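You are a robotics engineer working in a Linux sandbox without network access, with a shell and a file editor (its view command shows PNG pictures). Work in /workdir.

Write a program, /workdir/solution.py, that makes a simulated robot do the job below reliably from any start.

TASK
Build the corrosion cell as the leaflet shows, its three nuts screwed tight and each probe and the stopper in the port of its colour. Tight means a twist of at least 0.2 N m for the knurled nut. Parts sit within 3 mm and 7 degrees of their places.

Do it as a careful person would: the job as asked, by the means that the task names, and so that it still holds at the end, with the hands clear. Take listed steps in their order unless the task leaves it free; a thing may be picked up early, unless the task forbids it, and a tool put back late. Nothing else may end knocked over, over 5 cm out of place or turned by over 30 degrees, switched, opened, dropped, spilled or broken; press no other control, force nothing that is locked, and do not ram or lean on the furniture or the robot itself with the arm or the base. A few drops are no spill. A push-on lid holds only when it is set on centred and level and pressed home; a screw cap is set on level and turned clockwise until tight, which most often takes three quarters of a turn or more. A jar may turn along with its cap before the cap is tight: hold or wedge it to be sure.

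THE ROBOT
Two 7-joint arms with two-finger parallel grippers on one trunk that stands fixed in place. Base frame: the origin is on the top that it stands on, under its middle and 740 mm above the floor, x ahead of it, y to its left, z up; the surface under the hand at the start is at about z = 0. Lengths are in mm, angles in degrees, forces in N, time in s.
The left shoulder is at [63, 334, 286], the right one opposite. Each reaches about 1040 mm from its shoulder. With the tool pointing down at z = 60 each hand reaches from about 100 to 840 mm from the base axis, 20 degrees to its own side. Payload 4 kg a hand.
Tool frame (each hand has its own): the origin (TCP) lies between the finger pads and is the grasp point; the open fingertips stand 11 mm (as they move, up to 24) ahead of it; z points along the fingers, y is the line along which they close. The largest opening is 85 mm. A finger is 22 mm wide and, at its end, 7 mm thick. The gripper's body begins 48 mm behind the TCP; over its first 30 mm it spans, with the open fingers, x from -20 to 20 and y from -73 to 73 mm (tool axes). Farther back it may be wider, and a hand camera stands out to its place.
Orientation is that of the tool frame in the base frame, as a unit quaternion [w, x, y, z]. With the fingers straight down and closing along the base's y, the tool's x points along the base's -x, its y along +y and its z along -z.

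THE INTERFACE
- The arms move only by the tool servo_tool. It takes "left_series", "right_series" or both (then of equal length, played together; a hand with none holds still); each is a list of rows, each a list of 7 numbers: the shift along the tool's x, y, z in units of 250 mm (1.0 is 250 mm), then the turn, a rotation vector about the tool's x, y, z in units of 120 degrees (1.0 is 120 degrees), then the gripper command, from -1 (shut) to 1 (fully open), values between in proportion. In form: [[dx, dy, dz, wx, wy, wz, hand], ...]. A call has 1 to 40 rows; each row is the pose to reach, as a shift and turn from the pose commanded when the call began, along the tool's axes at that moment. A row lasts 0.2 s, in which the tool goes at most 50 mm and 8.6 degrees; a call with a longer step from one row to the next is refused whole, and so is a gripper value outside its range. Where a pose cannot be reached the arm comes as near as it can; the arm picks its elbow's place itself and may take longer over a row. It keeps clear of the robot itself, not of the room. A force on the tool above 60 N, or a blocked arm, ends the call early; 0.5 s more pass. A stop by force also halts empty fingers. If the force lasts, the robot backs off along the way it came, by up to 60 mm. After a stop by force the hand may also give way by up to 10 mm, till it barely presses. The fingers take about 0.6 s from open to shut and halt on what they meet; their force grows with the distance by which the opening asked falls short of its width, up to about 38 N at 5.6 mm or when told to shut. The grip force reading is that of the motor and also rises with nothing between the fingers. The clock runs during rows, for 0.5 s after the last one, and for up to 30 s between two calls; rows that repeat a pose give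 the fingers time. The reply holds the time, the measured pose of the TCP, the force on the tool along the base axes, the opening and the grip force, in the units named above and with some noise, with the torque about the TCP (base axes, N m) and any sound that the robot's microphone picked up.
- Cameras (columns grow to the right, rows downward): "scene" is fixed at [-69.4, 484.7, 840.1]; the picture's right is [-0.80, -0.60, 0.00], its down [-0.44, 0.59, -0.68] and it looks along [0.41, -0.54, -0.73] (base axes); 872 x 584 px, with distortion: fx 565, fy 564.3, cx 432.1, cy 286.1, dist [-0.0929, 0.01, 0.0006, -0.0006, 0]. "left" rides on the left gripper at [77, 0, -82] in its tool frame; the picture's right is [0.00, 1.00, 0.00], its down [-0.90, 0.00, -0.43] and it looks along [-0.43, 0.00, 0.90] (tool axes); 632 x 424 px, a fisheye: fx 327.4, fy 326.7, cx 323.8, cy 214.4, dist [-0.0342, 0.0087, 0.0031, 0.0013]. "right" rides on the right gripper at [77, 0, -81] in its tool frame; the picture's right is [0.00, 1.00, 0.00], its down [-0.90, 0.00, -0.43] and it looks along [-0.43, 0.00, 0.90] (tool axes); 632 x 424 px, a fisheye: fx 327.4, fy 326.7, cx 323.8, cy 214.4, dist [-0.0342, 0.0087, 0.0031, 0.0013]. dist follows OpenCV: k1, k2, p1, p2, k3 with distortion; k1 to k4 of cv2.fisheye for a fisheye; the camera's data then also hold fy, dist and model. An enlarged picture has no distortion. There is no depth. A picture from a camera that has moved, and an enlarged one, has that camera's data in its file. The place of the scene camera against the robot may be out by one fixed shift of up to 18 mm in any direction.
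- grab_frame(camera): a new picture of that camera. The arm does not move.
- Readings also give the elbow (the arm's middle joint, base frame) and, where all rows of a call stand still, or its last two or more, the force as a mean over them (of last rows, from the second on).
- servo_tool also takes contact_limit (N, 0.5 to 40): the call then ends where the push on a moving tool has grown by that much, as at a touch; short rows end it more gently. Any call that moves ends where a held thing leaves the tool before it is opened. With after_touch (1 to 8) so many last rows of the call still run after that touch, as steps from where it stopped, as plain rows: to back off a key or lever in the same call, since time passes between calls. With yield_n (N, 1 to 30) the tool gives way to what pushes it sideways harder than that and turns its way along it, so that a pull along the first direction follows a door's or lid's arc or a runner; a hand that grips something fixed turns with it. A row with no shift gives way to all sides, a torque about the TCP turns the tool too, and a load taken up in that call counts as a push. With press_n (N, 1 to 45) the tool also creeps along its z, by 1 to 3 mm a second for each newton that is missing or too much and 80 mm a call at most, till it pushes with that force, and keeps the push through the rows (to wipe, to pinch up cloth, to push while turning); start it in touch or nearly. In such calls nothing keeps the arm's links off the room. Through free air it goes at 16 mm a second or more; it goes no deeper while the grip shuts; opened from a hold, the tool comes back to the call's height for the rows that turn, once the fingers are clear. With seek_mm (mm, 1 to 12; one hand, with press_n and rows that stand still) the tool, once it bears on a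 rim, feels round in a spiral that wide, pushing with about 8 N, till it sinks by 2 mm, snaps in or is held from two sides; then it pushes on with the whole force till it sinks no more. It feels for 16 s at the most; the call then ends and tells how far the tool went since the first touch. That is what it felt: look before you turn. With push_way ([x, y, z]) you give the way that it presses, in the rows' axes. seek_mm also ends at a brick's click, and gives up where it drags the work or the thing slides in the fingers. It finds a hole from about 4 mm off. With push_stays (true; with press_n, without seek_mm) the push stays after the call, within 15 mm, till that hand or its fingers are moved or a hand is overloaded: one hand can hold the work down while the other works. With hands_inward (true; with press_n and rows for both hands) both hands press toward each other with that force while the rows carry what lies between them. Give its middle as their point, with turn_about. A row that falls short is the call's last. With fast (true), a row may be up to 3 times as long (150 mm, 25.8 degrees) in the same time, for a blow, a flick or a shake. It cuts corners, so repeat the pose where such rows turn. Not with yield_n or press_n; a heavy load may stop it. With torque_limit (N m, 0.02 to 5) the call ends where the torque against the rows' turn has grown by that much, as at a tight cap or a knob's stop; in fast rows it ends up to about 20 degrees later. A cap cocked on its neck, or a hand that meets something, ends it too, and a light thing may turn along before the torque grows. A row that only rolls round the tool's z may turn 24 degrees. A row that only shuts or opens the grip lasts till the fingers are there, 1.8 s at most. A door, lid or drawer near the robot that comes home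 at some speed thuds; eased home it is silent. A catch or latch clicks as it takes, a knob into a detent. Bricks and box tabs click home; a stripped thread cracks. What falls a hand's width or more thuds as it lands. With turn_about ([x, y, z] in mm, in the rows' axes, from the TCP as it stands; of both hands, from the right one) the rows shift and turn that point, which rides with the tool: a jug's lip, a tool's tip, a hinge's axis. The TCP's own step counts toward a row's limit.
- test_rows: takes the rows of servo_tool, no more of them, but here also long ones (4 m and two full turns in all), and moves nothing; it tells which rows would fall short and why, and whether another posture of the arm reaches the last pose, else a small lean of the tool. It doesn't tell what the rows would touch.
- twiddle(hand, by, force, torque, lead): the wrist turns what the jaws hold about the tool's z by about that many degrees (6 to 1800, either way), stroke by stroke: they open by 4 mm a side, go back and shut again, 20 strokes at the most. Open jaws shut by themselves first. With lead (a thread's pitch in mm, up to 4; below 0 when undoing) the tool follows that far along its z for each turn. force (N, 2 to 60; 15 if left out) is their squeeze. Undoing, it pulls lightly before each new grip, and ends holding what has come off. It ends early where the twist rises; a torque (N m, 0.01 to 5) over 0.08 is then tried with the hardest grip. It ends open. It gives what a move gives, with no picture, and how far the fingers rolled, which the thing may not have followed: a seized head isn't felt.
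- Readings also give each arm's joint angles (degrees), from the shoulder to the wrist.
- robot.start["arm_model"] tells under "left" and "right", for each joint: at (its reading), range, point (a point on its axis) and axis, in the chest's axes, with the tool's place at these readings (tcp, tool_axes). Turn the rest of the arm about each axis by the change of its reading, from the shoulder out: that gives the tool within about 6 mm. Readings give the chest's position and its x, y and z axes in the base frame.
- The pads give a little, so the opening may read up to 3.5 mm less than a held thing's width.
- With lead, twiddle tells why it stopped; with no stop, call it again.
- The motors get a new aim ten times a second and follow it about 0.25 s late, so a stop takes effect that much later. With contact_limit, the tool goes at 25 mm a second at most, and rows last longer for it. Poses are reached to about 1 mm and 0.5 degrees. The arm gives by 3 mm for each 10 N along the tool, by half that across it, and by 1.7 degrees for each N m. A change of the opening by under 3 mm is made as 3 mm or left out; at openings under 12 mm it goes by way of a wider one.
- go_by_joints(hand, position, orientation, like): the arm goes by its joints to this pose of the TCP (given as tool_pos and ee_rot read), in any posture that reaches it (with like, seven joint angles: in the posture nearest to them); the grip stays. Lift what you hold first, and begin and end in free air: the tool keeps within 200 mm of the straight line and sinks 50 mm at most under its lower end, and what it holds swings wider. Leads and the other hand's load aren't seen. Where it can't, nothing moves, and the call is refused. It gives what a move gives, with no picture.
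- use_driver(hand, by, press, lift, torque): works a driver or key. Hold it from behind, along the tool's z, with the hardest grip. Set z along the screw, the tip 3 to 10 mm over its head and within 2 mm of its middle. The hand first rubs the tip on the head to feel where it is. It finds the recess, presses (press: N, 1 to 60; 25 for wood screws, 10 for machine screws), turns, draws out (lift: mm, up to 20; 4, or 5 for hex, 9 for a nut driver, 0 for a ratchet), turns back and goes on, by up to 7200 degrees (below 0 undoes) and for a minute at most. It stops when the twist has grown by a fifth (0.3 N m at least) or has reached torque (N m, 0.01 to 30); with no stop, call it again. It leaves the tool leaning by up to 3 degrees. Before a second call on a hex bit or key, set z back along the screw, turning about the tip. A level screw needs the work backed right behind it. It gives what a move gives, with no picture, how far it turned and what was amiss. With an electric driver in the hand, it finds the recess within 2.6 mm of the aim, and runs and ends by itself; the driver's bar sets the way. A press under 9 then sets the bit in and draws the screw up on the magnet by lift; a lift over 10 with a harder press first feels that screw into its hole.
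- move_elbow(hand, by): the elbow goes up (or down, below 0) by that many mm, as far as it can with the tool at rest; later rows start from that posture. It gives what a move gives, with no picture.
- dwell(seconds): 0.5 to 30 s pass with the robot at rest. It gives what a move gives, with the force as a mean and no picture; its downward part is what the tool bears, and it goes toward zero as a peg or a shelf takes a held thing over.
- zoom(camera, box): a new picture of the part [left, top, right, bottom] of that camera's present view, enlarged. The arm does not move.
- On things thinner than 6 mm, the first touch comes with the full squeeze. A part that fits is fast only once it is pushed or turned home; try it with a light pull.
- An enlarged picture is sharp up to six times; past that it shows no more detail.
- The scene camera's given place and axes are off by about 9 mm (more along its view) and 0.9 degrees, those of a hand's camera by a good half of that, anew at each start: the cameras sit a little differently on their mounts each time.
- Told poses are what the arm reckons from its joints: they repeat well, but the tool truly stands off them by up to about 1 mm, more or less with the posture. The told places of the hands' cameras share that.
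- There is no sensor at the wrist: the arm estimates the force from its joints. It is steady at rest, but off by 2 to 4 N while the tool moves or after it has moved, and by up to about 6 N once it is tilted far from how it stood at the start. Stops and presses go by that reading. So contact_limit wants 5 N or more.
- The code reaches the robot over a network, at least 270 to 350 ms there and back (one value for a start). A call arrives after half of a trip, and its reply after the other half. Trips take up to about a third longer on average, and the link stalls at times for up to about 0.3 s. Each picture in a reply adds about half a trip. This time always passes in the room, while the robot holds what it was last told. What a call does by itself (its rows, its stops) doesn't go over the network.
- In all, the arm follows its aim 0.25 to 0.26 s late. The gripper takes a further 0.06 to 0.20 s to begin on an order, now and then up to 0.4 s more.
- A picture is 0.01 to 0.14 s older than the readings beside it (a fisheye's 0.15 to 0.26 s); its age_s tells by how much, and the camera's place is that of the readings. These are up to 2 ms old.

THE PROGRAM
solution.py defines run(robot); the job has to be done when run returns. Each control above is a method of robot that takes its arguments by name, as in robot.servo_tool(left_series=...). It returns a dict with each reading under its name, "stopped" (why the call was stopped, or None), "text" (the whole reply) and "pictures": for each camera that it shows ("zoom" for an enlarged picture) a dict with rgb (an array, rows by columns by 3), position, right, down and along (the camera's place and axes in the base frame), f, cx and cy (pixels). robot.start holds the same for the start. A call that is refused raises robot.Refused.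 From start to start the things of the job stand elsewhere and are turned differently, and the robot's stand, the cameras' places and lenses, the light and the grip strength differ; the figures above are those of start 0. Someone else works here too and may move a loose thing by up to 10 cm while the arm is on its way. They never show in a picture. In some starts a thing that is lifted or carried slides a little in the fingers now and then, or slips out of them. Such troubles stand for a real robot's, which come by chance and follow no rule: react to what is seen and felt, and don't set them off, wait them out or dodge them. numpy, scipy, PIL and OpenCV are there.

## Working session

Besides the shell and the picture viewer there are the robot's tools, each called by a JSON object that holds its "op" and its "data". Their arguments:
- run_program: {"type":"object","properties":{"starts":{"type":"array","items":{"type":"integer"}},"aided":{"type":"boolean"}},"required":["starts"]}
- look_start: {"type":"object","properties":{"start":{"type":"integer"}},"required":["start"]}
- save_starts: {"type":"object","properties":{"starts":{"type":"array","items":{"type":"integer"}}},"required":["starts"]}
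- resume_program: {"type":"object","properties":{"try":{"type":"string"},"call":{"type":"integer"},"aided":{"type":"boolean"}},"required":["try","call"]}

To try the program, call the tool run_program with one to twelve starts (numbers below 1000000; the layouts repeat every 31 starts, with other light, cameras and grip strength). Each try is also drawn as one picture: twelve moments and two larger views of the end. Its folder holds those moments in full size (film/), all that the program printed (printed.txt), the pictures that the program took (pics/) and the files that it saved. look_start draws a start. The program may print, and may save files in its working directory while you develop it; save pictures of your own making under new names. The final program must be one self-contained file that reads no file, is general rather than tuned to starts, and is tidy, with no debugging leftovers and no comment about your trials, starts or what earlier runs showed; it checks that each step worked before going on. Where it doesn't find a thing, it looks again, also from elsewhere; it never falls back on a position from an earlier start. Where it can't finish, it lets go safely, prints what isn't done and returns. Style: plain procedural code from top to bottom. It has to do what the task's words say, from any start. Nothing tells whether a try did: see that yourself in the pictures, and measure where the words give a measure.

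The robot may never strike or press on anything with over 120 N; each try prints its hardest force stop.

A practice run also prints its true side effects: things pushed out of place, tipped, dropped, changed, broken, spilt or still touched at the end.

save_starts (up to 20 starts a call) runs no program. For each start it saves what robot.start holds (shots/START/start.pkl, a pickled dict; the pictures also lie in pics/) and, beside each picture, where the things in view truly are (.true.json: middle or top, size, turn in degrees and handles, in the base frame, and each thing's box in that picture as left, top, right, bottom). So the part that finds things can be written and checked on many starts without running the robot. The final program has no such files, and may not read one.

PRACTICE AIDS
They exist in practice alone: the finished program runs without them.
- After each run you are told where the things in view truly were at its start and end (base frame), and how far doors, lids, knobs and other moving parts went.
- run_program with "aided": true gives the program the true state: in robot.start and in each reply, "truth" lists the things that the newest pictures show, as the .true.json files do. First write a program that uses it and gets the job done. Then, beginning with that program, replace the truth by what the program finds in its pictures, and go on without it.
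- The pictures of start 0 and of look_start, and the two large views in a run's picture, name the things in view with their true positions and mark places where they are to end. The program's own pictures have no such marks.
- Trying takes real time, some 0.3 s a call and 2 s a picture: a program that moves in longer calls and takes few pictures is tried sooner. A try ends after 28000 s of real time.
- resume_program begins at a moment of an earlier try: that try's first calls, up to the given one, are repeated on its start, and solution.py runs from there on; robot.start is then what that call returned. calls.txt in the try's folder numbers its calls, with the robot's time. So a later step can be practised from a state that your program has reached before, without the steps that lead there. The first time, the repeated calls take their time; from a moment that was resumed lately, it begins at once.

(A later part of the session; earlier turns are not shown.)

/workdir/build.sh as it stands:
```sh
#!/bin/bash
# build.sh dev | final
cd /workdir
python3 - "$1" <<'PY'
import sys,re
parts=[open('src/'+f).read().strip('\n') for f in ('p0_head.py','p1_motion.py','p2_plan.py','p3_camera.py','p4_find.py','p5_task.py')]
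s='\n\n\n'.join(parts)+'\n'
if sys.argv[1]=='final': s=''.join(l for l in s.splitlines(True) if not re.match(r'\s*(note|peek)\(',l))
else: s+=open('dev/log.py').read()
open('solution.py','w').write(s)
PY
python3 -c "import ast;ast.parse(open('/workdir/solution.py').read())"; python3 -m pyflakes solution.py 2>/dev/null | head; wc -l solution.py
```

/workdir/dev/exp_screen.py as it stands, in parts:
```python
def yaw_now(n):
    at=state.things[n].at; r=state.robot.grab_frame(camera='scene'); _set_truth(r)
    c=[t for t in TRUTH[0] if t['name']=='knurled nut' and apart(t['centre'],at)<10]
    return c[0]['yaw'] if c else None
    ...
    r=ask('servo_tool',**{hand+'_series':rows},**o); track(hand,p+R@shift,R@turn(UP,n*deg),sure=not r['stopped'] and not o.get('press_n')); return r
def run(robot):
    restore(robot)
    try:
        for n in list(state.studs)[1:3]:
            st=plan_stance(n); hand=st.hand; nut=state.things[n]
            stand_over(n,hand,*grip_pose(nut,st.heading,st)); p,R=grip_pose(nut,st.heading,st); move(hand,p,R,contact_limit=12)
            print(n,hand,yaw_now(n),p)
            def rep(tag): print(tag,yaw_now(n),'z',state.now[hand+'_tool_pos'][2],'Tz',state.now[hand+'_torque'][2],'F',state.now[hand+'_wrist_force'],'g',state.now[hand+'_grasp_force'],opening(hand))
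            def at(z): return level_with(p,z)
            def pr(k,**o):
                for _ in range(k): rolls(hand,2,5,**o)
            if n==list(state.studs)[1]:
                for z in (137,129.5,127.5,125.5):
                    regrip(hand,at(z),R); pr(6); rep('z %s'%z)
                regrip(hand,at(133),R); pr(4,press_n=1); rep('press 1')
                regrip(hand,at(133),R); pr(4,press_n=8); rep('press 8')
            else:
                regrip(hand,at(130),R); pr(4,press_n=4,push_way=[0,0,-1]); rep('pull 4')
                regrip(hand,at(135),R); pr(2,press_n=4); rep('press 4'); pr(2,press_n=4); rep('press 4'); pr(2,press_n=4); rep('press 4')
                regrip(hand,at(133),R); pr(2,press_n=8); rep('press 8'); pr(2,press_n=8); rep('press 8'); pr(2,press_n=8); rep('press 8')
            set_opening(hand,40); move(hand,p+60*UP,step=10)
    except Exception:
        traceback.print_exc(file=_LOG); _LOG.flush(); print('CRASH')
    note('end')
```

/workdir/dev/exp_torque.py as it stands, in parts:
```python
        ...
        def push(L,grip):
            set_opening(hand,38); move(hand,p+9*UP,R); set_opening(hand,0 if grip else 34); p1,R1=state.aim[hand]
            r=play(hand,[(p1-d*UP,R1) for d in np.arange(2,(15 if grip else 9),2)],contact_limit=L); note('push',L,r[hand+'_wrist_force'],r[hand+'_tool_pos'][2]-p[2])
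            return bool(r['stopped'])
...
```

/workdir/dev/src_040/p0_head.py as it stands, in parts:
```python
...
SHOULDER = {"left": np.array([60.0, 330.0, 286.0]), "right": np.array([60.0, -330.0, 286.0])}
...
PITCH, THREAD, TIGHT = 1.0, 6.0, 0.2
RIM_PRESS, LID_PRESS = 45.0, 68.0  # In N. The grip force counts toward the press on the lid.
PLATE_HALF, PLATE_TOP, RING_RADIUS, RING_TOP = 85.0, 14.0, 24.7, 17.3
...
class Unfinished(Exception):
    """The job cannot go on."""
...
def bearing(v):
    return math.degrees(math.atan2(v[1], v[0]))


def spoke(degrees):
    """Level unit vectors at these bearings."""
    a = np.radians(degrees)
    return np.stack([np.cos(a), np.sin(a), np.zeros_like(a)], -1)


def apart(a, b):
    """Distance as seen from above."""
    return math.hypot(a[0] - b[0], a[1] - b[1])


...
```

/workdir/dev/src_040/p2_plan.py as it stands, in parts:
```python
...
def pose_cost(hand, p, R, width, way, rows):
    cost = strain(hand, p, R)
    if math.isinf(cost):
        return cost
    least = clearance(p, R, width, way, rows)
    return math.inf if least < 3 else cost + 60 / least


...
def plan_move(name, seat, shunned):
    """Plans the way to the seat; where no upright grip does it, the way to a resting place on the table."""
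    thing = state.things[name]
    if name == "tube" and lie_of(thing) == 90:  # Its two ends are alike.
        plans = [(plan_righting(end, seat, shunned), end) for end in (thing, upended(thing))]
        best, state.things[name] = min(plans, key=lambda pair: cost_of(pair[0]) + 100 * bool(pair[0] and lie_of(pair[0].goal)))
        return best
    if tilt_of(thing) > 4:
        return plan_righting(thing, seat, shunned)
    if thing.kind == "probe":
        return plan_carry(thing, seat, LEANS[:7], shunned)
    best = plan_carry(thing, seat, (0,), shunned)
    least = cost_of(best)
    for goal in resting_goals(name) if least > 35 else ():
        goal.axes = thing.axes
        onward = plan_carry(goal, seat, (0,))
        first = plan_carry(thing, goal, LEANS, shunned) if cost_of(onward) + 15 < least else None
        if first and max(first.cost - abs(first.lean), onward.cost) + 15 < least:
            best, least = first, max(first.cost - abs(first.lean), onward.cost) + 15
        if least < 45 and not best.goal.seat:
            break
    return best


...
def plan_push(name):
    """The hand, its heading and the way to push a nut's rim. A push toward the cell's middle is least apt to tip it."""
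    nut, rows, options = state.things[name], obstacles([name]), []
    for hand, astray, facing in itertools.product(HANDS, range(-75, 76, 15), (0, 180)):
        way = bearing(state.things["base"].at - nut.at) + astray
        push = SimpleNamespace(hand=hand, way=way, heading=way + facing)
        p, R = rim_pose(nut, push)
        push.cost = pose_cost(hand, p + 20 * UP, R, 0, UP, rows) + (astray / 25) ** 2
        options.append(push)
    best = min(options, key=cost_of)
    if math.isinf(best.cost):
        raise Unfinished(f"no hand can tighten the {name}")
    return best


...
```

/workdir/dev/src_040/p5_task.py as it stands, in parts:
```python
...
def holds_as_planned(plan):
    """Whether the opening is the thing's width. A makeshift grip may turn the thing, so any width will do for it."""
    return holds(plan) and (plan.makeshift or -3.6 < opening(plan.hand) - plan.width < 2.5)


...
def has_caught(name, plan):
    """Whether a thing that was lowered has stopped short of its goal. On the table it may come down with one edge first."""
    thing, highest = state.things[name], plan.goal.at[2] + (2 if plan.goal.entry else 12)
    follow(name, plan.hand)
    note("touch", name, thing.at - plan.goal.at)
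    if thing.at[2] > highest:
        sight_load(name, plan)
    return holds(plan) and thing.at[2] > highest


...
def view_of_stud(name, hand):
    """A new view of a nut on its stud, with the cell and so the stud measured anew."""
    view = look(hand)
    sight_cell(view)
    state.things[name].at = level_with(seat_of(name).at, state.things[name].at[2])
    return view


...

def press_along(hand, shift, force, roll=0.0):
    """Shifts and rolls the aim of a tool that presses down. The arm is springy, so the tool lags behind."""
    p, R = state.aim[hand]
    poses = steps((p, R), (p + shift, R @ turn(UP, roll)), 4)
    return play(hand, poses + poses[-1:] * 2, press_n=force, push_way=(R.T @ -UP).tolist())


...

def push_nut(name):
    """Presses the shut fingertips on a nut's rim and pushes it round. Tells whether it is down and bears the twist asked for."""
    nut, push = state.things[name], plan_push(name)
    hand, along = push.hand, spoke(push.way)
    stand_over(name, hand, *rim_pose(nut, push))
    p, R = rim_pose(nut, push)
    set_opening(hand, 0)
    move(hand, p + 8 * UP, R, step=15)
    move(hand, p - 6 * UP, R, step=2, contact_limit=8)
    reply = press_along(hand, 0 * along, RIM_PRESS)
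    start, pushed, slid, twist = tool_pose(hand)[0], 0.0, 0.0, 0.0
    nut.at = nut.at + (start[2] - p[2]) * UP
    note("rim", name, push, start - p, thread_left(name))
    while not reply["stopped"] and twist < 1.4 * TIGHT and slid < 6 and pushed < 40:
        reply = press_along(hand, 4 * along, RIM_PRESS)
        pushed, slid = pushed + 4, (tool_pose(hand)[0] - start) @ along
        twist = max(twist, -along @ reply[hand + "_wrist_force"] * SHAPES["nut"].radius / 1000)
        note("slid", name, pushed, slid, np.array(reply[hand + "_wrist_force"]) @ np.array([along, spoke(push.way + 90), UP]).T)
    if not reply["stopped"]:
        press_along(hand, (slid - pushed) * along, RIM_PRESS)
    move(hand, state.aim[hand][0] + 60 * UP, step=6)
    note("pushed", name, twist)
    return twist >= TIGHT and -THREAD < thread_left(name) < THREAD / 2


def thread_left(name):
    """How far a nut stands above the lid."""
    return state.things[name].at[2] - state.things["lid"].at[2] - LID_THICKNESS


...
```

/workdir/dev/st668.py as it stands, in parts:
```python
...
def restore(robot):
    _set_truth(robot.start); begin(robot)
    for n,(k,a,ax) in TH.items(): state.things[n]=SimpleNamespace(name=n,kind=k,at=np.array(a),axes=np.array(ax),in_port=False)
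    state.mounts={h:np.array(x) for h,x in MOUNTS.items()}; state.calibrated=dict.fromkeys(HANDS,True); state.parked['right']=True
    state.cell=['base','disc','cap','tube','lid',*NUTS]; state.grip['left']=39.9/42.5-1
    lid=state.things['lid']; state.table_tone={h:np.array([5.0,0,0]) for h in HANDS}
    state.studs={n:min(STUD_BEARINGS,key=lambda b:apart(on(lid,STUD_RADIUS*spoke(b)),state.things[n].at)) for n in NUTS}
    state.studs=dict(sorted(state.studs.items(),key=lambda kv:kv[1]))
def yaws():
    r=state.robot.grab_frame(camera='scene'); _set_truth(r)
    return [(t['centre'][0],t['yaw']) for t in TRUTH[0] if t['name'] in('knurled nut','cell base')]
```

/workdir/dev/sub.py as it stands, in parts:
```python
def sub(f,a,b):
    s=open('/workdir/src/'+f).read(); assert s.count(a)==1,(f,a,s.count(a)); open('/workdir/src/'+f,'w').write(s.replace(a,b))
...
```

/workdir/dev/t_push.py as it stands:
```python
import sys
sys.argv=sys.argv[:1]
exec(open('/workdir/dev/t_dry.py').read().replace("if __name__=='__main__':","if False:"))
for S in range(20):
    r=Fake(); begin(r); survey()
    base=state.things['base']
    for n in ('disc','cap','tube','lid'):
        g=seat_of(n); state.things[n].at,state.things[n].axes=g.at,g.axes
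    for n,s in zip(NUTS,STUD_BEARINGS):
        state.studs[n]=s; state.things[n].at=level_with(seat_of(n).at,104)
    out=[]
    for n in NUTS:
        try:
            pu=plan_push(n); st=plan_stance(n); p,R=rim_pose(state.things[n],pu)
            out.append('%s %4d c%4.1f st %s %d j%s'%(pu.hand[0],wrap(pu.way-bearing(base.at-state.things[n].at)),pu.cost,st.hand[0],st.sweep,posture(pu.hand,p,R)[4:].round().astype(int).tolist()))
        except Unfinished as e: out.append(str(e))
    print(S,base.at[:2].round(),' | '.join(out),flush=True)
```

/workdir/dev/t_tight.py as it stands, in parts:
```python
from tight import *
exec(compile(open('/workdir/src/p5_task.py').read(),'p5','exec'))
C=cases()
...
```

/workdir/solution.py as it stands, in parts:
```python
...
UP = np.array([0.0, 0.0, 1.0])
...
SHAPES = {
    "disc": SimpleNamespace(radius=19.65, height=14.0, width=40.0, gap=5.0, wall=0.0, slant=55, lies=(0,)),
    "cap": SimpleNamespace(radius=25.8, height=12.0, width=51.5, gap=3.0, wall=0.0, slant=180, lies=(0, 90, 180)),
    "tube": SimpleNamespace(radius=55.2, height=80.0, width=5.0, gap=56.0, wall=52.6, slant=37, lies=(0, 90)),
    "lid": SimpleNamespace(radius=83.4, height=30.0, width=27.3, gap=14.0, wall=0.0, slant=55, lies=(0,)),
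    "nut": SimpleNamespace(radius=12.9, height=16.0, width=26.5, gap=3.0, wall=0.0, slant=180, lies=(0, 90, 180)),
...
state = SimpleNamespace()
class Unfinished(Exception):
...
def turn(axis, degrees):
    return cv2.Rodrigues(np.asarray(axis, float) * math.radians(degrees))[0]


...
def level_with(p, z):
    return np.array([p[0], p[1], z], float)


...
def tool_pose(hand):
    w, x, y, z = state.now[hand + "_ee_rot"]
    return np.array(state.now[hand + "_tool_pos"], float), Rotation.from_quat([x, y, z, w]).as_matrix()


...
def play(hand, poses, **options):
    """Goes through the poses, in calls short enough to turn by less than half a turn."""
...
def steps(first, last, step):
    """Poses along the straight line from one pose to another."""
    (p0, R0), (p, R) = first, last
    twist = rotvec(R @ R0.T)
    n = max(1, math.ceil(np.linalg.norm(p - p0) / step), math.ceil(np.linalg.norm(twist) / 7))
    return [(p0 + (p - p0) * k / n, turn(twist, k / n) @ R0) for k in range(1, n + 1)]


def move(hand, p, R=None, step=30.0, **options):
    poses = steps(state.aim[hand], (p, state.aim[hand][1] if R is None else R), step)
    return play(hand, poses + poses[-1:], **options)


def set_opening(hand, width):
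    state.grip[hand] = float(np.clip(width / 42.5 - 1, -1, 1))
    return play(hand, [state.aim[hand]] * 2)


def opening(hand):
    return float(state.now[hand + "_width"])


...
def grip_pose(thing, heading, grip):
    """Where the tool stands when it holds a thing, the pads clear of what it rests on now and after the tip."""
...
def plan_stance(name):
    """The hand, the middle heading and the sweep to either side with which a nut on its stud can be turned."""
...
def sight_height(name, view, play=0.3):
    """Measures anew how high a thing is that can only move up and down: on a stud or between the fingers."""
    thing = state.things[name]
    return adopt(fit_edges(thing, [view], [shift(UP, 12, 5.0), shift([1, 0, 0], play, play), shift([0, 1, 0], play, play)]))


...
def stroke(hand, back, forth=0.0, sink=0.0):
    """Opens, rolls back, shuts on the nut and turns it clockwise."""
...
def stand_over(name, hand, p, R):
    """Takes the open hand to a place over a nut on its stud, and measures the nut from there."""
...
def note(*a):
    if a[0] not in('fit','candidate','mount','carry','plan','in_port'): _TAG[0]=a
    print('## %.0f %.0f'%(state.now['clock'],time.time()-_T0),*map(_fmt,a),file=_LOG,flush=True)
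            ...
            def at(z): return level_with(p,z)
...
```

{"op": "resume_program", "data": {"try": "025_start668", "call": 632, "aided": true}}

```text
start 668: the program ran to its end; ended at 1749 s after 118 calls; force stops 0; side effects: none; picture: runs/042_start668/film.png
truly, at the start (base frame, mm): cell base middle [308.0, 95.0, 61.0], turned -99.0 degrees; polished sample disc middle [227.0, 461.0, 7.0], turned -123.0 degrees; masking cap middle [353.0, 458.0, 6.0], turned -111.0 degrees; cell tube middle [225.0, 312.0, 40.0], turned 12.0 degrees; cell lid middle [504.0, 349.0, 15.0], turned 10.0 degrees; graphite electrode middle [328.0, -91.0, 84.0], turned -162.0 degrees; graphite electrode middle [310.0, -202.0, 84.0], turned -162.0 degrees; gas tube middle [294.0, -155.0, 82.0], turned -162.0 degrees; temperature probe middle [359.0, -186.0, 88.0], turned -162.0 degrees; port stopper middle [279.0, -107.0, 105.0], turned -162.0 degrees; reference electrode middle [344.0, -139.0, 72.0], turned -162.0 degrees; knurled nut middle [125.0, 42.0, 8.0], turned -130.0 degrees; knurled nut middle [342.0, -342.0, 8.0], turned 9.0 degrees; knurled nut middle [157.0, -88.0, 8.0], turned 13.0 degrees; electrode holder middle [319.0, -147.0, 50.0], turned -72.0 degrees; leaflet middle [587.0, -74.0, 133.0], turned -84.0 degrees
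truly, at the end (base frame, mm): cell base middle [308.0, 95.0, 61.0], turned -99.0 degrees; polished sample disc middle [307.0, 96.0, 21.0], turned 126.0 degrees; masking cap middle [307.0, 96.0, 25.0], turned 168.0 degrees; cell tube middle [308.0, 96.0, 54.0], turned 22.0 degrees; cell lid middle [316.0, 94.0, 109.0], turned -99.0 degrees; graphite electrode middle [328.0, -91.0, 84.0], turned -162.0 degrees; graphite electrode middle [310.0, -202.0, 84.0], turned -162.0 degrees; gas tube middle [294.0, -155.0, 82.0], turned -162.0 degrees; temperature probe middle [359.0, -186.0, 88.0], turned -162.0 degrees; port stopper middle [279.0, -107.0, 105.0], turned -162.0 degrees; reference electrode middle [344.0, -139.0, 72.0], turned -162.0 degrees; knurled nut middle [274.0, 35.0, 112.0], turned -170.0 degrees; knurled nut middle [294.0, 163.0, 112.0], turned 51.0 degrees; knurled nut middle [376.0, 85.0, 112.0], turned -12.0 degrees; electrode holder middle [319.0, -147.0, 50.0], turned -72.0 degrees; leaflet middle [587.0, -74.0, 133.0], turned -84.0 degrees
second nut right 70.0 [295.30141911 163.92432032 133.34232911]
z 137 69.0 z 136.8 Tz -0.15 F [0.3, 0.4, 1.8] g 21.0 26.9
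z 129.5 69.0 z 129.4 Tz -0.16 F [0.6, -1.9, 0.9] g 20.8 26.9
z 127.5 52.0 z 128.7 Tz -0.03 F [-1.3, -1.6, 3.9] g 20.9 26.5
z 125.5 51.0 z 128.7 Tz 0.02 F [-0.8, -3.5, 8.9] g 21.1 26.5
press 1 51.0 z 131.9 Tz 0.03 F [-0.2, 0.6, 0.6] g 20.9 26.5
press 8 51.0 z 128.6 Tz 0.05 F [0.5, -1.4, 9.1] g 20.9 26.5
third nut right -162.0 [275.4462349   35.95720055 132.87760314]
pull 4 -164.0 z 130.1 Tz -0.07 F [-0.2, 0.6, -4.0] g 20.9 26.9
press 4 -164.0 z 133.7 Tz 0.05 F [0.4, 1.4, 1.5] g 20.2 26.9
press 4 -164.0 z 132.1 Tz -0.01 F [-0.6, -2.0, 4.4] g 21.1 26.9
press 4 -164.0 z 130.6 Tz 0.2 F [-1.4, -0.6, 1.4] g 21.1 26.9
press 8 -164.0 z 130.7 Tz -0.05 F [-0.9, 1.0, 4.1] g 20.7 26.9
press 8 -167.0 z 128.5 Tz 0.07 F [-1.6, 0.2, 8.3] g 20.6 26.9
press 8 -170.0 z 128.3 Tz 0.07 F [2.3, -1.4, 6.9] g 20.9 26.5
```

```bash
cd /workdir; python3 - <<'E'
s=open('/workdir/dev/exp_screen.py').read()
s=s[:s.index('def run(')]
s+='''def stairs(hand,width,n=6,deg=10):
    set_opening(hand,width); out=[]; p,R=state.aim[hand]
    for k in range(1,n+1):
        r=play(hand,[(p,R@turn(UP,deg*k))]*3); out.append((r[hand+'_torque'][2],r[hand+'_wrist_force'][2],r[hand+'_tool_pos'][2]))
    set_opening(hand,SHAPES['nut'].width+10); move(hand,p,R)
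    o=np.array(out); print('   w',width,'Tz',o[:,0].tolist(),'mean %.2f'%o[:,0].mean(),'Fz',o[:,1].round().tolist(),'z',o[[0,-1],2].tolist()); return o[:,0].mean()
def run(robot):
    restore(robot)
    try:
        for n in list(state.studs)[1:3]:
            st=plan_stance(n); hand=st.hand; nut=state.things[n]
            stand_over(n,hand,*grip_pose(nut,st.heading,st)); p,R=grip_pose(nut,st.heading,st); move(hand,p,R,contact_limit=12)
            print(n,hand,yaw_now(n),p)
            def rep(tag): print(tag,yaw_now(n),'z',state.now[hand+'_tool_pos'][2],'Tz',state.now[hand+'_torque'][2],'F',state.now[hand+'_wrist_force'],'g',state.now[hand+'_grasp_force'],opening(hand))
            R=R@turn(UP,-30); move(hand,p,R)
            print('high',stairs(hand,0)-stairs(hand,36))
            move(hand,p-10*UP,R,step=2,contact_limit=6); rep('touch'); p1=tool_pose(hand)[0]
            move(hand,level_with(p,p1[2]-1),R); rep('low')
            stroke(hand,0,60); rep('stroke'); stroke(hand,60,60); rep('stroke'); set_opening(hand,36.5);  move(hand,level_with(p,p1[2]-1),R)
            for k in range(2): rep('twist %.2f'%(stairs(hand,0)-stairs(hand,32)))
            set_opening(hand,40); move(hand,p+60*UP,step=10)
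    except Exception:
        traceback.print_exc(file=_LOG); _LOG.flush(); print('CRASH')
    note('end')
'''
open('/workdir/dev/exp_screen.py','w').write(s)
E
./build.sh dev; cat dev/st668.py dev/exp_screen.py >> solution.py
```

```text
1956 solution.py
```

{"op": "resume_program", "data": {"try": "025_start668", "call": 632, "aided": true}}

```text
start 668: the program ran to its end; ended at 1800 s after 139 calls; force stops 0; side effects: ec lid is still touched; ec nut0 is still touched; picture: runs/043_start668/film.png
truly, at the start (base frame, mm): cell base middle [308.0, 95.0, 61.0], turned -99.0 degrees; polished sample disc middle [227.0, 461.0, 7.0], turned -123.0 degrees; masking cap middle [353.0, 458.0, 6.0], turned -111.0 degrees; cell tube middle [225.0, 312.0, 40.0], turned 12.0 degrees; cell lid middle [504.0, 349.0, 15.0], turned 10.0 degrees; graphite electrode middle [328.0, -91.0, 84.0], turned -162.0 degrees; graphite electrode middle [310.0, -202.0, 84.0], turned -162.0 degrees; gas tube middle [294.0, -155.0, 82.0], turned -162.0 degrees; temperature probe middle [359.0, -186.0, 88.0], turned -162.0 degrees; port stopper middle [279.0, -107.0, 105.0], turned -162.0 degrees; reference electrode middle [344.0, -139.0, 72.0], turned -162.0 degrees; knurled nut middle [125.0, 42.0, 8.0], turned -130.0 degrees; knurled nut middle [342.0, -342.0, 8.0], turned 9.0 degrees; knurled nut middle [157.0, -88.0, 8.0], turned 13.0 degrees; electrode holder middle [319.0, -147.0, 50.0], turned -72.0 degrees; leaflet middle [587.0, -74.0, 133.0], turned -84.0 degrees
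truly, at the end (base frame, mm): cell base middle [308.0, 95.0, 61.0], turned -99.0 degrees; polished sample disc middle [307.0, 96.0, 21.0], turned 126.0 degrees; masking cap middle [307.0, 96.0, 25.0], turned 168.0 degrees; cell tube middle [308.0, 96.0, 54.0], turned 22.0 degrees; cell lid middle [316.0, 94.0, 109.0], turned -99.0 degrees; graphite electrode middle [328.0, -91.0, 84.0], turned -162.0 degrees; graphite electrode middle [310.0, -202.0, 84.0], turned -162.0 degrees; gas tube middle [294.0, -155.0, 82.0], turned -162.0 degrees; temperature probe middle [359.0, -186.0, 88.0], turned -162.0 degrees; port stopper middle [279.0, -107.0, 105.0], turned -162.0 degrees; reference electrode middle [344.0, -139.0, 72.0], turned -162.0 degrees; knurled nut middle [274.0, 35.0, 112.0], turned 175.0 degrees; knurled nut middle [294.0, 163.0, 112.0], turned 64.0 degrees; knurled nut middle [376.0, 85.0, 112.0], turned -11.0 degrees; electrode holder middle [319.0, -147.0, 50.0], turned -72.0 degrees; leaflet middle [587.0, -74.0, 133.0], turned -84.0 degrees
second nut right 70.0 [295.6635911  163.86289889 133.15207185]
   w 0 Tz [-0.21, 0.06, -0.1, -0.26, -0.07, -0.2] mean -0.13 Fz [-0.0, 2.0, 0.0, 2.0, -0.0, -0.0] z [133.1, 133.2]
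   w 36 Tz [-0.09, -0.22, -0.11, -0.22, -0.15, -0.33] mean -0.19 Fz [-0.0, -0.0, -1.0, 1.0, 1.0, -0.0] z [133.4, 133.9]
high 0.05666666666666667
touch 70.0 z 127.7 Tz -0.15 F [-1.2, 0.2, 1.0] g 0.0 36.8
low 70.0 z 127.6 Tz -0.19 F [-1.4, -0.5, 3.4] g 0.1 36.8
stroke 54.0 z 128.7 Tz 0.02 F [-1.4, 0.5, 2.4] g 20.7 26.5
stroke 47.0 z 128.7 Tz -0.05 F [0.3, 0.0, 3.9] g 20.4 26.9
   w 0 Tz [-0.08, -0.05, -0.12, -0.14, 0.13, -0.05] mean -0.05 Fz [8.0, 9.0, 10.0, 9.0, 8.0, 10.0] z [128.7, 128.7]
   w 32 Tz [-0.02, -0.2, -0.18, -0.07, -0.14, -0.07] mean -0.11 Fz [7.0, 8.0, 8.0, 7.0, 7.0, 8.0] z [128.4, 127.9]
twist 0.06 53.0 z 127.6 Tz -0.08 F [-0.6, -1.5, 7.9] g 0.1 36.8
   w 0 Tz [-0.07, 0.01, 0.04, -0.08, 0.04, -0.06] mean -0.02 Fz [6.0, 7.0, 10.0, 10.0, 7.0, 8.0] z [128.9, 128.4]
   w 32 Tz [-0.13, -0.17, -0.09, -0.28, -0.13, -0.17] mean -0.16 Fz [9.0, 7.0, 8.0, 10.0, 9.0, 9.0] z [128.0, 128.3]
twist 0.14 57.0 z 127.8 Tz -0.2 F [-0.9, -3.4, 11.6] g 1.0 36.8
third nut right -149.0 [275.24032434  36.03831922 132.85294979]
   w 0 Tz [-0.26, -0.05, -0.19, -0.02, -0.03, -0.15] mean -0.12 Fz [-3.0, -1.0, 0.0, 1.0, -0.0, -0.0] z [132.7, 132.5]
   w 36 Tz [-0.2, -0.17, -0.18, -0.17, -0.11, -0.21] mean -0.17 Fz [0.0, -1.0, 0.0, 0.0, 2.0, -0.0] z [132.7, 133.2]
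high 0.05666666666666666
touch -159.0 z 127.5 Tz -0.12 F [-2.5, 0.2, 1.2] g 0.1 36.8
low -159.0 z 127.5 Tz -0.12 F [-2.3, 0.1, 3.2] g 0.2 36.8
stroke -177.0 z 128.5 Tz -0.08 F [0.1, -2.4, 3.8] g 21.2 26.9
stroke 173.0 z 128.5 Tz -0.01 F [1.5, -0.8, 4.7] g 20.6 26.9
   w 0 Tz [0.0, 0.14, -0.06, -0.03, -0.13, -0.01] mean -0.01 Fz [10.0, 10.0, 10.0, 9.0, 12.0, 10.0] z [128.6, 128.5]
   w 32 Tz [-0.13, -0.1, -0.14, -0.08, -0.1, -0.04] mean -0.10 Fz [8.0, 9.0, 8.0, 8.0, 6.0, 11.0] z [127.9, 127.8]
twist 0.08 177.0 z 127.5 Tz -0.2 F [-1.0, -1.2, 6.4] g 1.0 36.8
CRASH
```

```bash
cd /workdir; tail -5 runs/043_start668/log.txt | cut -c1-200; python3 - <<'E'
import sys; sys.path.insert(0,'dev')
from sub import sub, between
s=open('src/p5_task.py').read()
a=s.index('def press_along('); b=s.index('def push_nut(')
s=s[:a]+'''def draw_home(hand, p, R):
    """A short stroke with the fingertips resting on the lid, which takes a nut further than a free grip does."""
    move(hand, p, R @ turn(UP, -30))
    move(hand, p - 12 * UP, step=2, contact_limit=8)
    note("home", tool_pose(hand)[0] - p)
    stroke(hand, 0, 60, sink=1.0)
    set_opening(hand, SHAPES["nut"].width + 13)
    move(hand, p, step=4)


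def turn_nut(name, stance, degrees, home=False):
    """Turns a nut on its stud, stroke by stroke, and measures its height afterward."""
    nut, hand = state.things[name], stance.hand
    stand_over(name, hand, *grip_pose(nut, stance.heading, stance))
    p, R = grip_pose(nut, stance.heading, stance)
    if move(hand, p, R, contact_limit=12)["stopped"]:
        raise Unfinished(f"the fingers do not get round the {name}")
    count = math.ceil(degrees / (2 * stance.sweep))
    sweep, sink = degrees / count, min(PITCH * degrees / 360, max(0.0, thread_left(name)))
    for k in range(count):
        stroke(hand, sweep if k else sweep / 2, sweep, sink / count)
        if not holds_as_planned(stance):
            raise Unfinished(f"the {name} is no longer between the fingers")
    weak = state.now[hand + "_grasp_force"] < FIRM_GRIP
    set_opening(hand, SHAPES["nut"].width + 13)
    for _ in range(home * (1 + weak)):
        draw_home(hand, p, R)
    move(hand, state.aim[hand][0] + 60 * UP, step=15)
    nut.at = nut.at - sink * UP
    note("turned", name)
    sight_height(name, view_of_stud(name, hand))


def press_along(hand, shift):
    """Shifts the aim of a tool that presses on a nut's rim. The arm is springy, so the tool lags behind."""
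    p, R = state.aim[hand]
    poses = steps((p, R), (p + shift, R), 4)
    return play(hand, poses + poses[-1:] * 2, press_n=RIM_PRESS, push_way=(R.T @ -UP).tolist())


'''+s[b:]
s=s.replace('press_along(hand, 0 * along, RIM_PRESS)','press_along(hand, 0 * along)').replace('press_along(hand, 4 * along, RIM_PRESS)','press_along(hand, 4 * along)').replace('* along, RIM_PRESS)','* along)')
s=s.replace('''    thing, highest = state.things[name], plan.goal.at[2] + (2 if plan.goal.entry else 12)
''','''    thing = state.things[name]
    highest = plan.goal.at[2] + (12 if not plan.goal.entry else 9 if thing.kind == "probe" else 2)
''').replace('''stopped short of its goal. On the table it may come down with one edge first."""''','''stopped short of its goal.

    On the table it may come down with one edge first, and a probe whose rod is well in its hole drops the rest of the way.
    """''')
open('src/p5_task.py','w').write(s)
sub('p0_head.py','RIM_PRESS, LID_PRESS = 45.0, 68.0  # In N. The grip force counts toward the press on the lid.','RIM_PRESS, FIRM_GRIP = 45.0, 35.0  # In N.')
sub('p2_plan.py','''    """The hand, its heading and the way to push a nut's rim. A push toward the cell's middle is least apt to tip it."""
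''','''    """The hand, its heading and the way to push a nut's rim.

    A push toward the cell's middle is least apt to tip it. An outstretched arm pushes well only away from its shoulder.
    """
''')
sub('p2_plan.py','''        push.cost = pose_cost(hand, p + 20 * UP, R, 0, UP, rows) + (astray / 25) ** 2
''','''        stretch, inward = max(0.0, apart(p, SHOULDER[hand]) - 400), 1 - spoke(way) @ spoke(bearing(p - SHOULDER[hand]))
        push.cost = pose_cost(hand, p + 20 * UP, R, 0, UP, rows) + (astray / 25) ** 2 + stretch * inward / 40
''')
E
export OMP_NUM_THREADS=1; sed -i "s/posture(pu.hand,p,R)\[4:\].round().astype(int).tolist()))/[int(np.linalg.norm(wrist_of(pu.hand,p,R))),round(float(spoke(pu.way)@spoke(bearing(p-SHOULDER[pu.hand]))),1)]))/" dev/t_push.py; python3 dev/t_push.py
cat > dev/exp_press.py <<'E'
def run(robot):
    restore(robot)
    try:
        print(yaws())
        for n in state.studs:
            turn_nut(n,plan_stance(n),180,home=True); print(n,yaws())
        for n in state.studs:
            print(n,push_nut(n),yaws())
    except Exception:
        traceback.print_exc(file=_LOG); _LOG.flush(); print('CRASH')
    note('end')
E
./build.sh dev; cat dev/st668.py dev/exp_press.py >> solution.py
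```

```text
           ~~~~~~~~~~~~^^
Refused: row 1 steps farther than a row can; nothing moved
## 1800 958 end
0 [ 326. -121.] l    0 c 1.8 st r 90 j[491, 1.0] | r    0 c 1.8 st l 90 j[308, 1.0] | r    0 c 1.7 st r 90 j[406, -0.9]
1 [324. 163.] l  -15 c 3.5 st l 90 j[419, -0.3] | l  -30 c 3.5 st r 90 j[297, 1.0] | l    0 c 1.7 st l 90 j[415, -1.0]
2 [203.  45.] l    0 c 2.6 st r 90 j[454, -0.6] | l    0 c 2.0 st r 90 j[312, 1.0] | l    0 c 1.7 st r 90 j[367, -0.8]
3 [ 295. -236.] r    0 c 1.8 st r 90 j[370, -1.0] | l    0 c 1.8 st l 90 j[545, 1.0] | r  -60 c14.1 st r 90 j[264, 0.9]
4 [310. -98.] r    0 c 2.6 st r 90 j[385, 0.6] | r  -15 c 3.1 st l 90 j[296, 0.4] | r    0 c 2.7 st r 90 j[475, -0.9]
5 [296.  93.] l    0 c 2.3 st l 90 j[472, -0.8] | l    0 c 2.3 st l 90 j[353, 0.8] | r    0 c 1.7 st r 90 j[432, 1.0]
6 [249.  68.] r    0 c 1.8 st l 90 j[407, 1.0] | l    0 c 2.3 st r 90 j[461, -0.7] | l  -15 c 2.3 st r 90 j[311, 1.0]
7 [341. 172.] r    0 c 1.7 st r 90 j[524, 1.0] | l    0 c 2.0 st l 90 j[455, -0.9] | l    0 c 2.1 st r 90 j[329, 0.9]
8 [298. -13.] r    0 c 3.5 st l 90 j[433, -0.8] | l    0 c 1.9 st r 90 j[401, 1.0] | r    0 c 1.7 st r 90 j[340, 0.9]
9 [283.  -1.] r    0 c 1.7 st r 90 j[333, 0.8] | r    0 c 4.0 st r 90 j[450, -0.9] | l    0 c 1.7 st l 90 j[334, 0.8]
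10 [279. -41.] r    0 c 1.8 st l 90 j[302, 0.8] | r    0 c 2.5 st l 90 j[422, -0.9] | l    0 c 1.8 st r 90 j[361, 0.8]
11 [235. 211.] l    0 c 2.5 st r 90 j[358, -0.7] | l  -30 c11.9 st r 30 j[262, 0.6] | r    0 c 1.8 st r 90 j[497, 0.9]
12 [306. -40.] r    0 c 2.9 st l 90 j[419, -0.8] | l    0 c 1.9 st r 90 j[428, 1.0] | r    0 c 1.7 st l 90 j[325, 0.9]
13 [376.  10.] l    0 c 1.7 st l 90 j[380, 0.8] | r    0 c 2.1 st r 90 j[388, 0.6] | l   15 c 4.6 st r 90 j[542, 0.3]
14 [ 277. -112.] l    0 c 2.1 st l 90 j[485, 0.9] | r    0 c 2.2 st l 90 j[322, 0.9] | r    0 c 1.8 st l 90 j[339, -0.7]
15 [212.  30.] l    0 c 2.1 st l 90 j[335, 0.9] | l   15 c 2.3 st r 90 j[335, -0.6] | r    0 c 2.4 st r 90 j[385, -0.5]
16 [299.  10.] r    0 c 4.2 st r 90 j[441, -0.7] | l    0 c 2.0 st l 90 j[394, 0.9] | r    0 c 1.7 st l 90 j[361, 0.9]
17 [308.  95.] l    0 c 2.8 st l 90 j[477, -0.9] | l    0 c 2.5 st l 90 j[380, 0.7] | r    0 c 1.7 st r 90 j[451, 1.0]
18 [ 338. -136.] r    0 c 1.8 st r 90 j[302, 1.0] | r    0 c 1.9 st r 90 j[365, -0.7] | l    0 c 1.8 st l 90 j[506, 1.0]
19 [208. -33.] l    0 c 1.8 st r 90 j[361, 1.0] | r    0 c 2.2 st l 90 j[344, 0.9] | r    0 c 1.9 st l 90 j[357, -0.7]
1958 solution.py
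```

{"op": "resume_program", "data": {"try": "025_start668", "call": 632, "aided": true}}

```text
start 668: the program ran to its end; ended at 1825 s after 121 calls; force stops 0; side effects: none; picture: runs/044_start668/film.png
truly, at the start (base frame, mm): cell base middle [308.0, 95.0, 61.0], turned -99.0 degrees; polished sample disc middle [227.0, 461.0, 7.0], turned -123.0 degrees; masking cap middle [353.0, 458.0, 6.0], turned -111.0 degrees; cell tube middle [225.0, 312.0, 40.0], turned 12.0 degrees; cell lid middle [504.0, 349.0, 15.0], turned 10.0 degrees; graphite electrode middle [328.0, -91.0, 84.0], turned -162.0 degrees; graphite electrode middle [310.0, -202.0, 84.0], turned -162.0 degrees; gas tube middle [294.0, -155.0, 82.0], turned -162.0 degrees; temperature probe middle [359.0, -186.0, 88.0], turned -162.0 degrees; port stopper middle [279.0, -107.0, 105.0], turned -162.0 degrees; reference electrode middle [344.0, -139.0, 72.0], turned -162.0 degrees; knurled nut middle [125.0, 42.0, 8.0], turned -130.0 degrees; knurled nut middle [342.0, -342.0, 8.0], turned 9.0 degrees; knurled nut middle [157.0, -88.0, 8.0], turned 13.0 degrees; electrode holder middle [319.0, -147.0, 50.0], turned -72.0 degrees; leaflet middle [587.0, -74.0, 133.0], turned -84.0 degrees
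truly, at the end (base frame, mm): cell base middle [308.0, 95.0, 61.0], turned -99.0 degrees; polished sample disc middle [307.0, 95.0, 21.0], turned 126.0 degrees; masking cap middle [307.0, 96.0, 25.0], turned 168.0 degrees; cell tube middle [308.0, 96.0, 54.0], turned 22.0 degrees; cell lid middle [316.0, 94.0, 109.0], turned -99.0 degrees; graphite electrode middle [328.0, -91.0, 84.0], turned -162.0 degrees; graphite electrode middle [310.0, -202.0, 84.0], turned -162.0 degrees; gas tube middle [294.0, -155.0, 82.0], turned -162.0 degrees; temperature probe middle [359.0, -186.0, 88.0], turned -162.0 degrees; port stopper middle [279.0, -107.0, 105.0], turned -162.0 degrees; reference electrode middle [344.0, -139.0, 72.0], turned -162.0 degrees; knurled nut middle [274.0, 35.0, 112.0], turned 172.0 degrees; knurled nut middle [294.0, 163.0, 112.0], turned 48.0 degrees; knurled nut middle [376.0, 85.0, 112.0], turned -19.0 degrees; electrode holder middle [319.0, -147.0, 50.0], turned -72.0 degrees; leaflet middle [587.0, -74.0, 133.0], turned -84.0 degrees
[(308.0, -99.0), (274.0, -165.0), (294.0, 70.0), (376.0, -12.0)]
first nut [(308.0, -99.0), (274.0, -162.0), (294.0, 73.0), (376.0, -23.0)]
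second nut [(308.0, -99.0), (274.0, -160.0), (294.0, 47.0), (376.0, -20.0)]
third nut [(308.0, -99.0), (274.0, 172.0), (294.0, 48.0), (376.0, -19.0)]
first nut True [(308.0, -99.0), (274.0, 172.0), (294.0, 48.0), (376.0, -19.0)]
second nut True [(308.0, -99.0), (274.0, 172.0), (294.0, 48.0), (376.0, -19.0)]
third nut True [(308.0, -99.0), (274.0, 172.0), (294.0, 48.0), (376.0, -19.0)]
```

```bash
cd /workdir; cp -r src dev/src_044; grep -n "^##\|truth" runs/040_start197/log.txt | grep -v "cal \|survey\|candidate \(base\|lid\|leaf\|hol\|cap\|tube\|.* nut\|.*elec\|.*probe\|gas\|port\)" | sed -n 1,75p | cut -c1-190; cat dev/show.py; ls start0/pics pics | head -30
```

```text
49:## 105 89 mount right 0.22 8 [-1.83, 0.18, 6.93, 0.35, 0.29, -0.27, 1.35, 1.19, -0.07]
70:## 160 140 mount left 0.24 6 [4.38, 0.31, -3.37, 0.21, -0.11, 0.11, 0.13, -0.05, -0.07]
86:## 160 361 candidate disc [276.67, 565.12, 0.0] 0.00 0.78 0.88
87:## 160 362 candidate disc [218.71, -635.68, 0.0] 0.00 0.52 0.27
96:## 160 404 plan disc {lean=0 tip=0.00 side=1 width=40.00 play=20.00 makeshift=False hand=left take=50.00 leave=-50.00 goal={name=disc kind=disc at=[410.0, -60.0, 0.0] axes=[[1.0, 0.0, 0.0
101:## 204 430 take disc 45
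102:   truth 22 [([276.0, 564.0, 7.0], -126.0, 0, [0.0, 14.0])]
104:## 206 433 fit disc [276.37, 564.25, 0.0] [-0.31, -0.87, 0.0] 0.00 0.00 0.87
106:## 210 436 take disc 0
107:   truth 23 [([276.0, 564.0, 7.0], -126.0, 0, [0.0, 14.0])]
109:## 212 438 fit disc [276.32, 564.3, 0.0] [-0.04, 0.05, 0.0] 0.00 0.00 0.92
112:## 217 443 gripped disc
114:## 220 446 lifted disc
115:   truth 24 [([276.0, 564.0, 117.0], -126.0, 0, [110.0, 124.0])]
117:## 222 449 fit disc [276.48, 564.18, 110.03] [0.1, -0.06, 0.03] 0.00 0.10 0.84
118:## 222 449 carry disc 4.65 137.67 70 0.00 0.00
120:## 228 455 after disc
121:## 228 455 find_again disc
133:## 253 480 candidate disc [406.97, -33.11, 111.73] best [400.6, -33.5, 118.73] 0.07 0.14 248
134:## 253 481 candidate disc [240.0, 207.0, 10.0] best [238.9, 206.45, 17.0] 0.00 0.89 192
135:## 253 481 candidate disc [423.0, 408.0, 10.0] best [423.92, 410.39, 17.0] 0.00 0.54 129
136:## 253 482 candidate disc [531.0, 411.0, 10.0] best [527.44, 408.92, 19.31] 5.99 0.55 172
137:## 253 482 candidate disc [444.0, 321.0, 10.0] best [448.13, 317.47, 17.0] 0.00 0.45 188
138:## 253 483 candidate disc [231.0, -63.0, 100.0] best [234.96, -63.35, 107.0] 0.00 0.31 239
139:## 253 483 candidate disc [225.0, 96.0, 0.0] best [224.19, 89.81, 11.66] 17.23 0.87 17
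140:## 253 484 candidate disc [273.0, 51.0, 100.0] best [276.23, 51.07, 107.0] 0.00 0.30 264
141:## 253 484 candidate disc [198.0, 141.0, 14.0] best [200.74, 139.72, 21.0] 0.00 0.24 267
157:## 298 521 candidate disc [531.0, 411.0, 10.0] best [532.33, 414.45, 20.94] 13.75 0.22 271
174:## 343 555 candidate disc [423.0, 408.0, 10.0] best [423.27, 414.89, 19.95] 12.11 0.27 272
191:## 388 587 candidate disc [444.0, 321.0, 10.0] best [449.98, 330.76, 17.0] 0.00 0.18 265
212:## 428 626 candidate disc [406.97, -33.11, 111.73] best [400.6, -33.5, 118.73] 0.07 0.14 248
213:## 428 627 candidate disc [441.0, 381.0, 10.0] best [438.9, 387.41, 21.88] 7.90 0.35 270
214:## 428 627 candidate disc [240.0, 216.0, 10.0] best [239.89, 217.77, 17.0] 0.00 0.74 192
215:## 428 628 candidate disc [426.0, 417.0, 10.0] best [427.32, 427.68, 17.0] 0.00 0.21 240
216:## 428 629 candidate disc [462.0, 417.0, 10.0] best [468.43, 421.72, 23.01] 3.87 0.26 267
217:## 428 629 candidate disc [252.0, -72.0, 100.0] best [253.06, -79.69, 107.0] 0.00 0.19 231
218:## 428 630 candidate disc [300.0, 42.0, 100.0] best [297.95, 41.02, 107.0] 0.00 0.25 235
219:## 428 631 candidate disc [177.0, 237.0, 14.0] best [180.89, 227.38, 30.96] 24.37 0.42 207
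220:## 428 631 candidate disc [246.0, 222.0, 14.0] best [245.06, 223.41, 21.0] 0.00 0.47 281
236:## 480 668 candidate disc [246.0, 222.0, 14.0] best [238.42, 213.94, 21.0] 0.00 0.30 273
254:## 527 702 candidate disc [441.0, 381.0, 10.0] best [438.1, 381.05, 20.31] 10.00 0.39 241
272:## 568 729 candidate disc [177.0, 237.0, 14.0] best [173.49, 244.05, 21.58] 6.41 0.18 237
294:## 617 774 candidate disc [406.97, -33.11, 111.73] best [400.6, -33.5, 118.73] 0.07 0.14 248
295:## 617 775 candidate disc [237.0, 213.0, 10.0] best [235.26, 209.34, 22.67] 11.23 0.50 252
296:## 617 775 candidate disc [9.0, 333.0, 0.0] best [11.9, 331.73, 7.0] 0.00 0.56 81
297:## 617 776 candidate disc [651.0, 186.0, 0.0] best [659.15, 184.05, 7.0] 0.00 0.23 195
298:## 617 776 candidate disc [93.0, -330.0, 0.0] best [84.52, -326.73, 7.0] 0.00 0.45 116
299:## 617 777 candidate disc [678.0, -210.0, 0.0] best [676.46, -206.67, 13.57] 7.54 0.62 93
300:## 617 778 candidate disc [252.0, -72.0, 100.0] best [252.47, -72.63, 107.0] 0.00 0.18 237
316:## 670 822 candidate disc [237.0, 213.0, 10.0] best [235.26, 209.34, 22.67] 11.23 0.50 252
335:## 713 851 candidate disc [678.0, -210.0, 0.0] best [683.31, -204.25, 7.0] 0.00 0.20 241
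353:## 778 889 candidate disc [9.0, 333.0, 0.0] best [15.88, 340.17, 13.48] 11.97 0.28 164
374:## 826 933 candidate disc [406.97, -33.11, 111.73] best [400.39, -26.05, 118.73] 0.07 0.15 227
375:## 826 934 candidate disc [651.0, 186.0, 0.0] best [659.15, 184.05, 7.0] 0.00 0.23 195
376:## 826 934 candidate disc [93.0, -330.0, 0.0] best [84.5, -326.76, 7.0] 0.00 0.45 116
377:## 826 935 candidate disc [687.0, -171.0, 0.0] best [686.8, -170.14, 7.0] 0.00 0.19 223
378:## 826 936 candidate disc [252.0, 105.0, 0.0] best [257.81, 106.42, 7.0] 0.00 0.13 250
379:## 826 937 candidate disc [252.0, -72.0, 100.0] best [252.51, -72.65, 107.0] 0.00 0.18 237
396:## 874 967 candidate disc [93.0, -330.0, 0.0] best [87.53, -331.71, 10.31] 10.00 0.00 0
409:## 909 990 candidate disc [406.97, -33.11, 111.73] best [403.94, -25.0, 118.73] 0.07 0.07 272
427:## 949 1016 candidate disc [651.0, 186.0, 0.0] best [659.63, 180.83, 7.0] 0.00 0.23 247
428:## 949 1016 found disc [233.99, 209.83, 15.81] [0.18, -0.07, 0.98] 0.50
429:## 949 1016 plan disc {lean=0 tip=0.00 side=1 width=40.00 play=20.00 makeshift=False hand=right take=80.00 leave=10.00 goal={name=disc kind=disc at=[410.0, -60.0, 0.0] axes=[[1.0, 0.0, 0
435:## 966 1026 take disc 45
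436:   truth 82 [([404.0, 20.0, 20.0], -147.0, 90, [-8.0, 48.0])]
438:## 968 1028 fit disc [233.34, 216.46, 15.81] [-0.64, 6.64, 0.0] 0.73 11.23 0.65
440:## 970 1030 plan disc {lean=0 tip=0.00 side=1 width=40.00 play=20.00 makeshift=False hand=right take=80.00 leave=10.00 goal={name=disc kind=disc at=[410.0, -60.0, 0.0] axes=[[1.0, 0.0, 0
445:## 977 1034 take disc 45
446:   truth 83 [([404.0, 20.0, 20.0], -147.0, 90, [-8.0, 48.0])]
448:## 978 1035 fit disc [233.34, 216.74, 15.81] [-0.01, 0.27, 0.0] 0.73 11.23 0.57
450:## 983 1038 take disc 0
451:   truth 84 [([404.0, 20.0, 20.0], -147.0, 90, [-8.0, 48.0])]
453:## 984 1040 fit disc [234.23, 217.44, 15.81] [0.89, 0.7, 0.0] 0.73 11.23 0.47
458:## 995 1046 plan disc {lean=0 tip=0.00 side=1 width=40.00 play=20.00 makeshift=False hand=right take=-30.00 leave=10.00 goal={name=disc kind=disc at=[410.0, -60.0, 0.0] axes=[[1.0, 0.0, 
463:## 1008 1053 take disc 45
import pickle,sys,cv2,numpy as np,re
def meta(run): return pickle.load(open(f'/workdir/runs/{run}/meta.pkl','rb'))
def tile(items,cols,crop=None,scale=1.0,out='/workdir/pics/m.png'):
    ims=[]
    for im,label in items:
        if crop: im=im[crop[1]:crop[3],crop[0]:crop[2]]
        im=cv2.resize(im,None,fx=scale,fy=scale,interpolation=cv2.INTER_CUBIC if scale>1 else cv2.INTER_AREA).copy()
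        cv2.putText(im,label,(3,12),0,0.42,(0,255,255),1); ims.append(im)
    while len(ims)%cols: ims.append(0*ims[0])
    cv2.imwrite(out,np.vstack([np.hstack(ims[i:i+cols]) for i in range(0,len(ims),cols)]))
if __name__=='__main__':
    cols,scale=int(sys.argv[1]),float(sys.argv[2]); crop=eval(sys.argv[3]); pat=sys.argv[4]; items=[]
    for run in sys.argv[5:]:
        for i,m in enumerate(meta(run)):
            tag=' '.join(map(str,m['tag']))
            if re.search(pat,f'{i} {tag}'): items.append((cv2.imread(f'/workdir/runs/{run}/v{i:03d}.png'),f'{run[-3:]} {i} {tag}'[:44]))
    print(len(items)); tile(items[:40],cols,crop,scale)
pics:
a.png
leaf.png
m.png
m1.png
m2.png

start0/pics:
000_left.json
000_left.png
000_right.json
000_right.png
000_scene.json
000_scene.png
```

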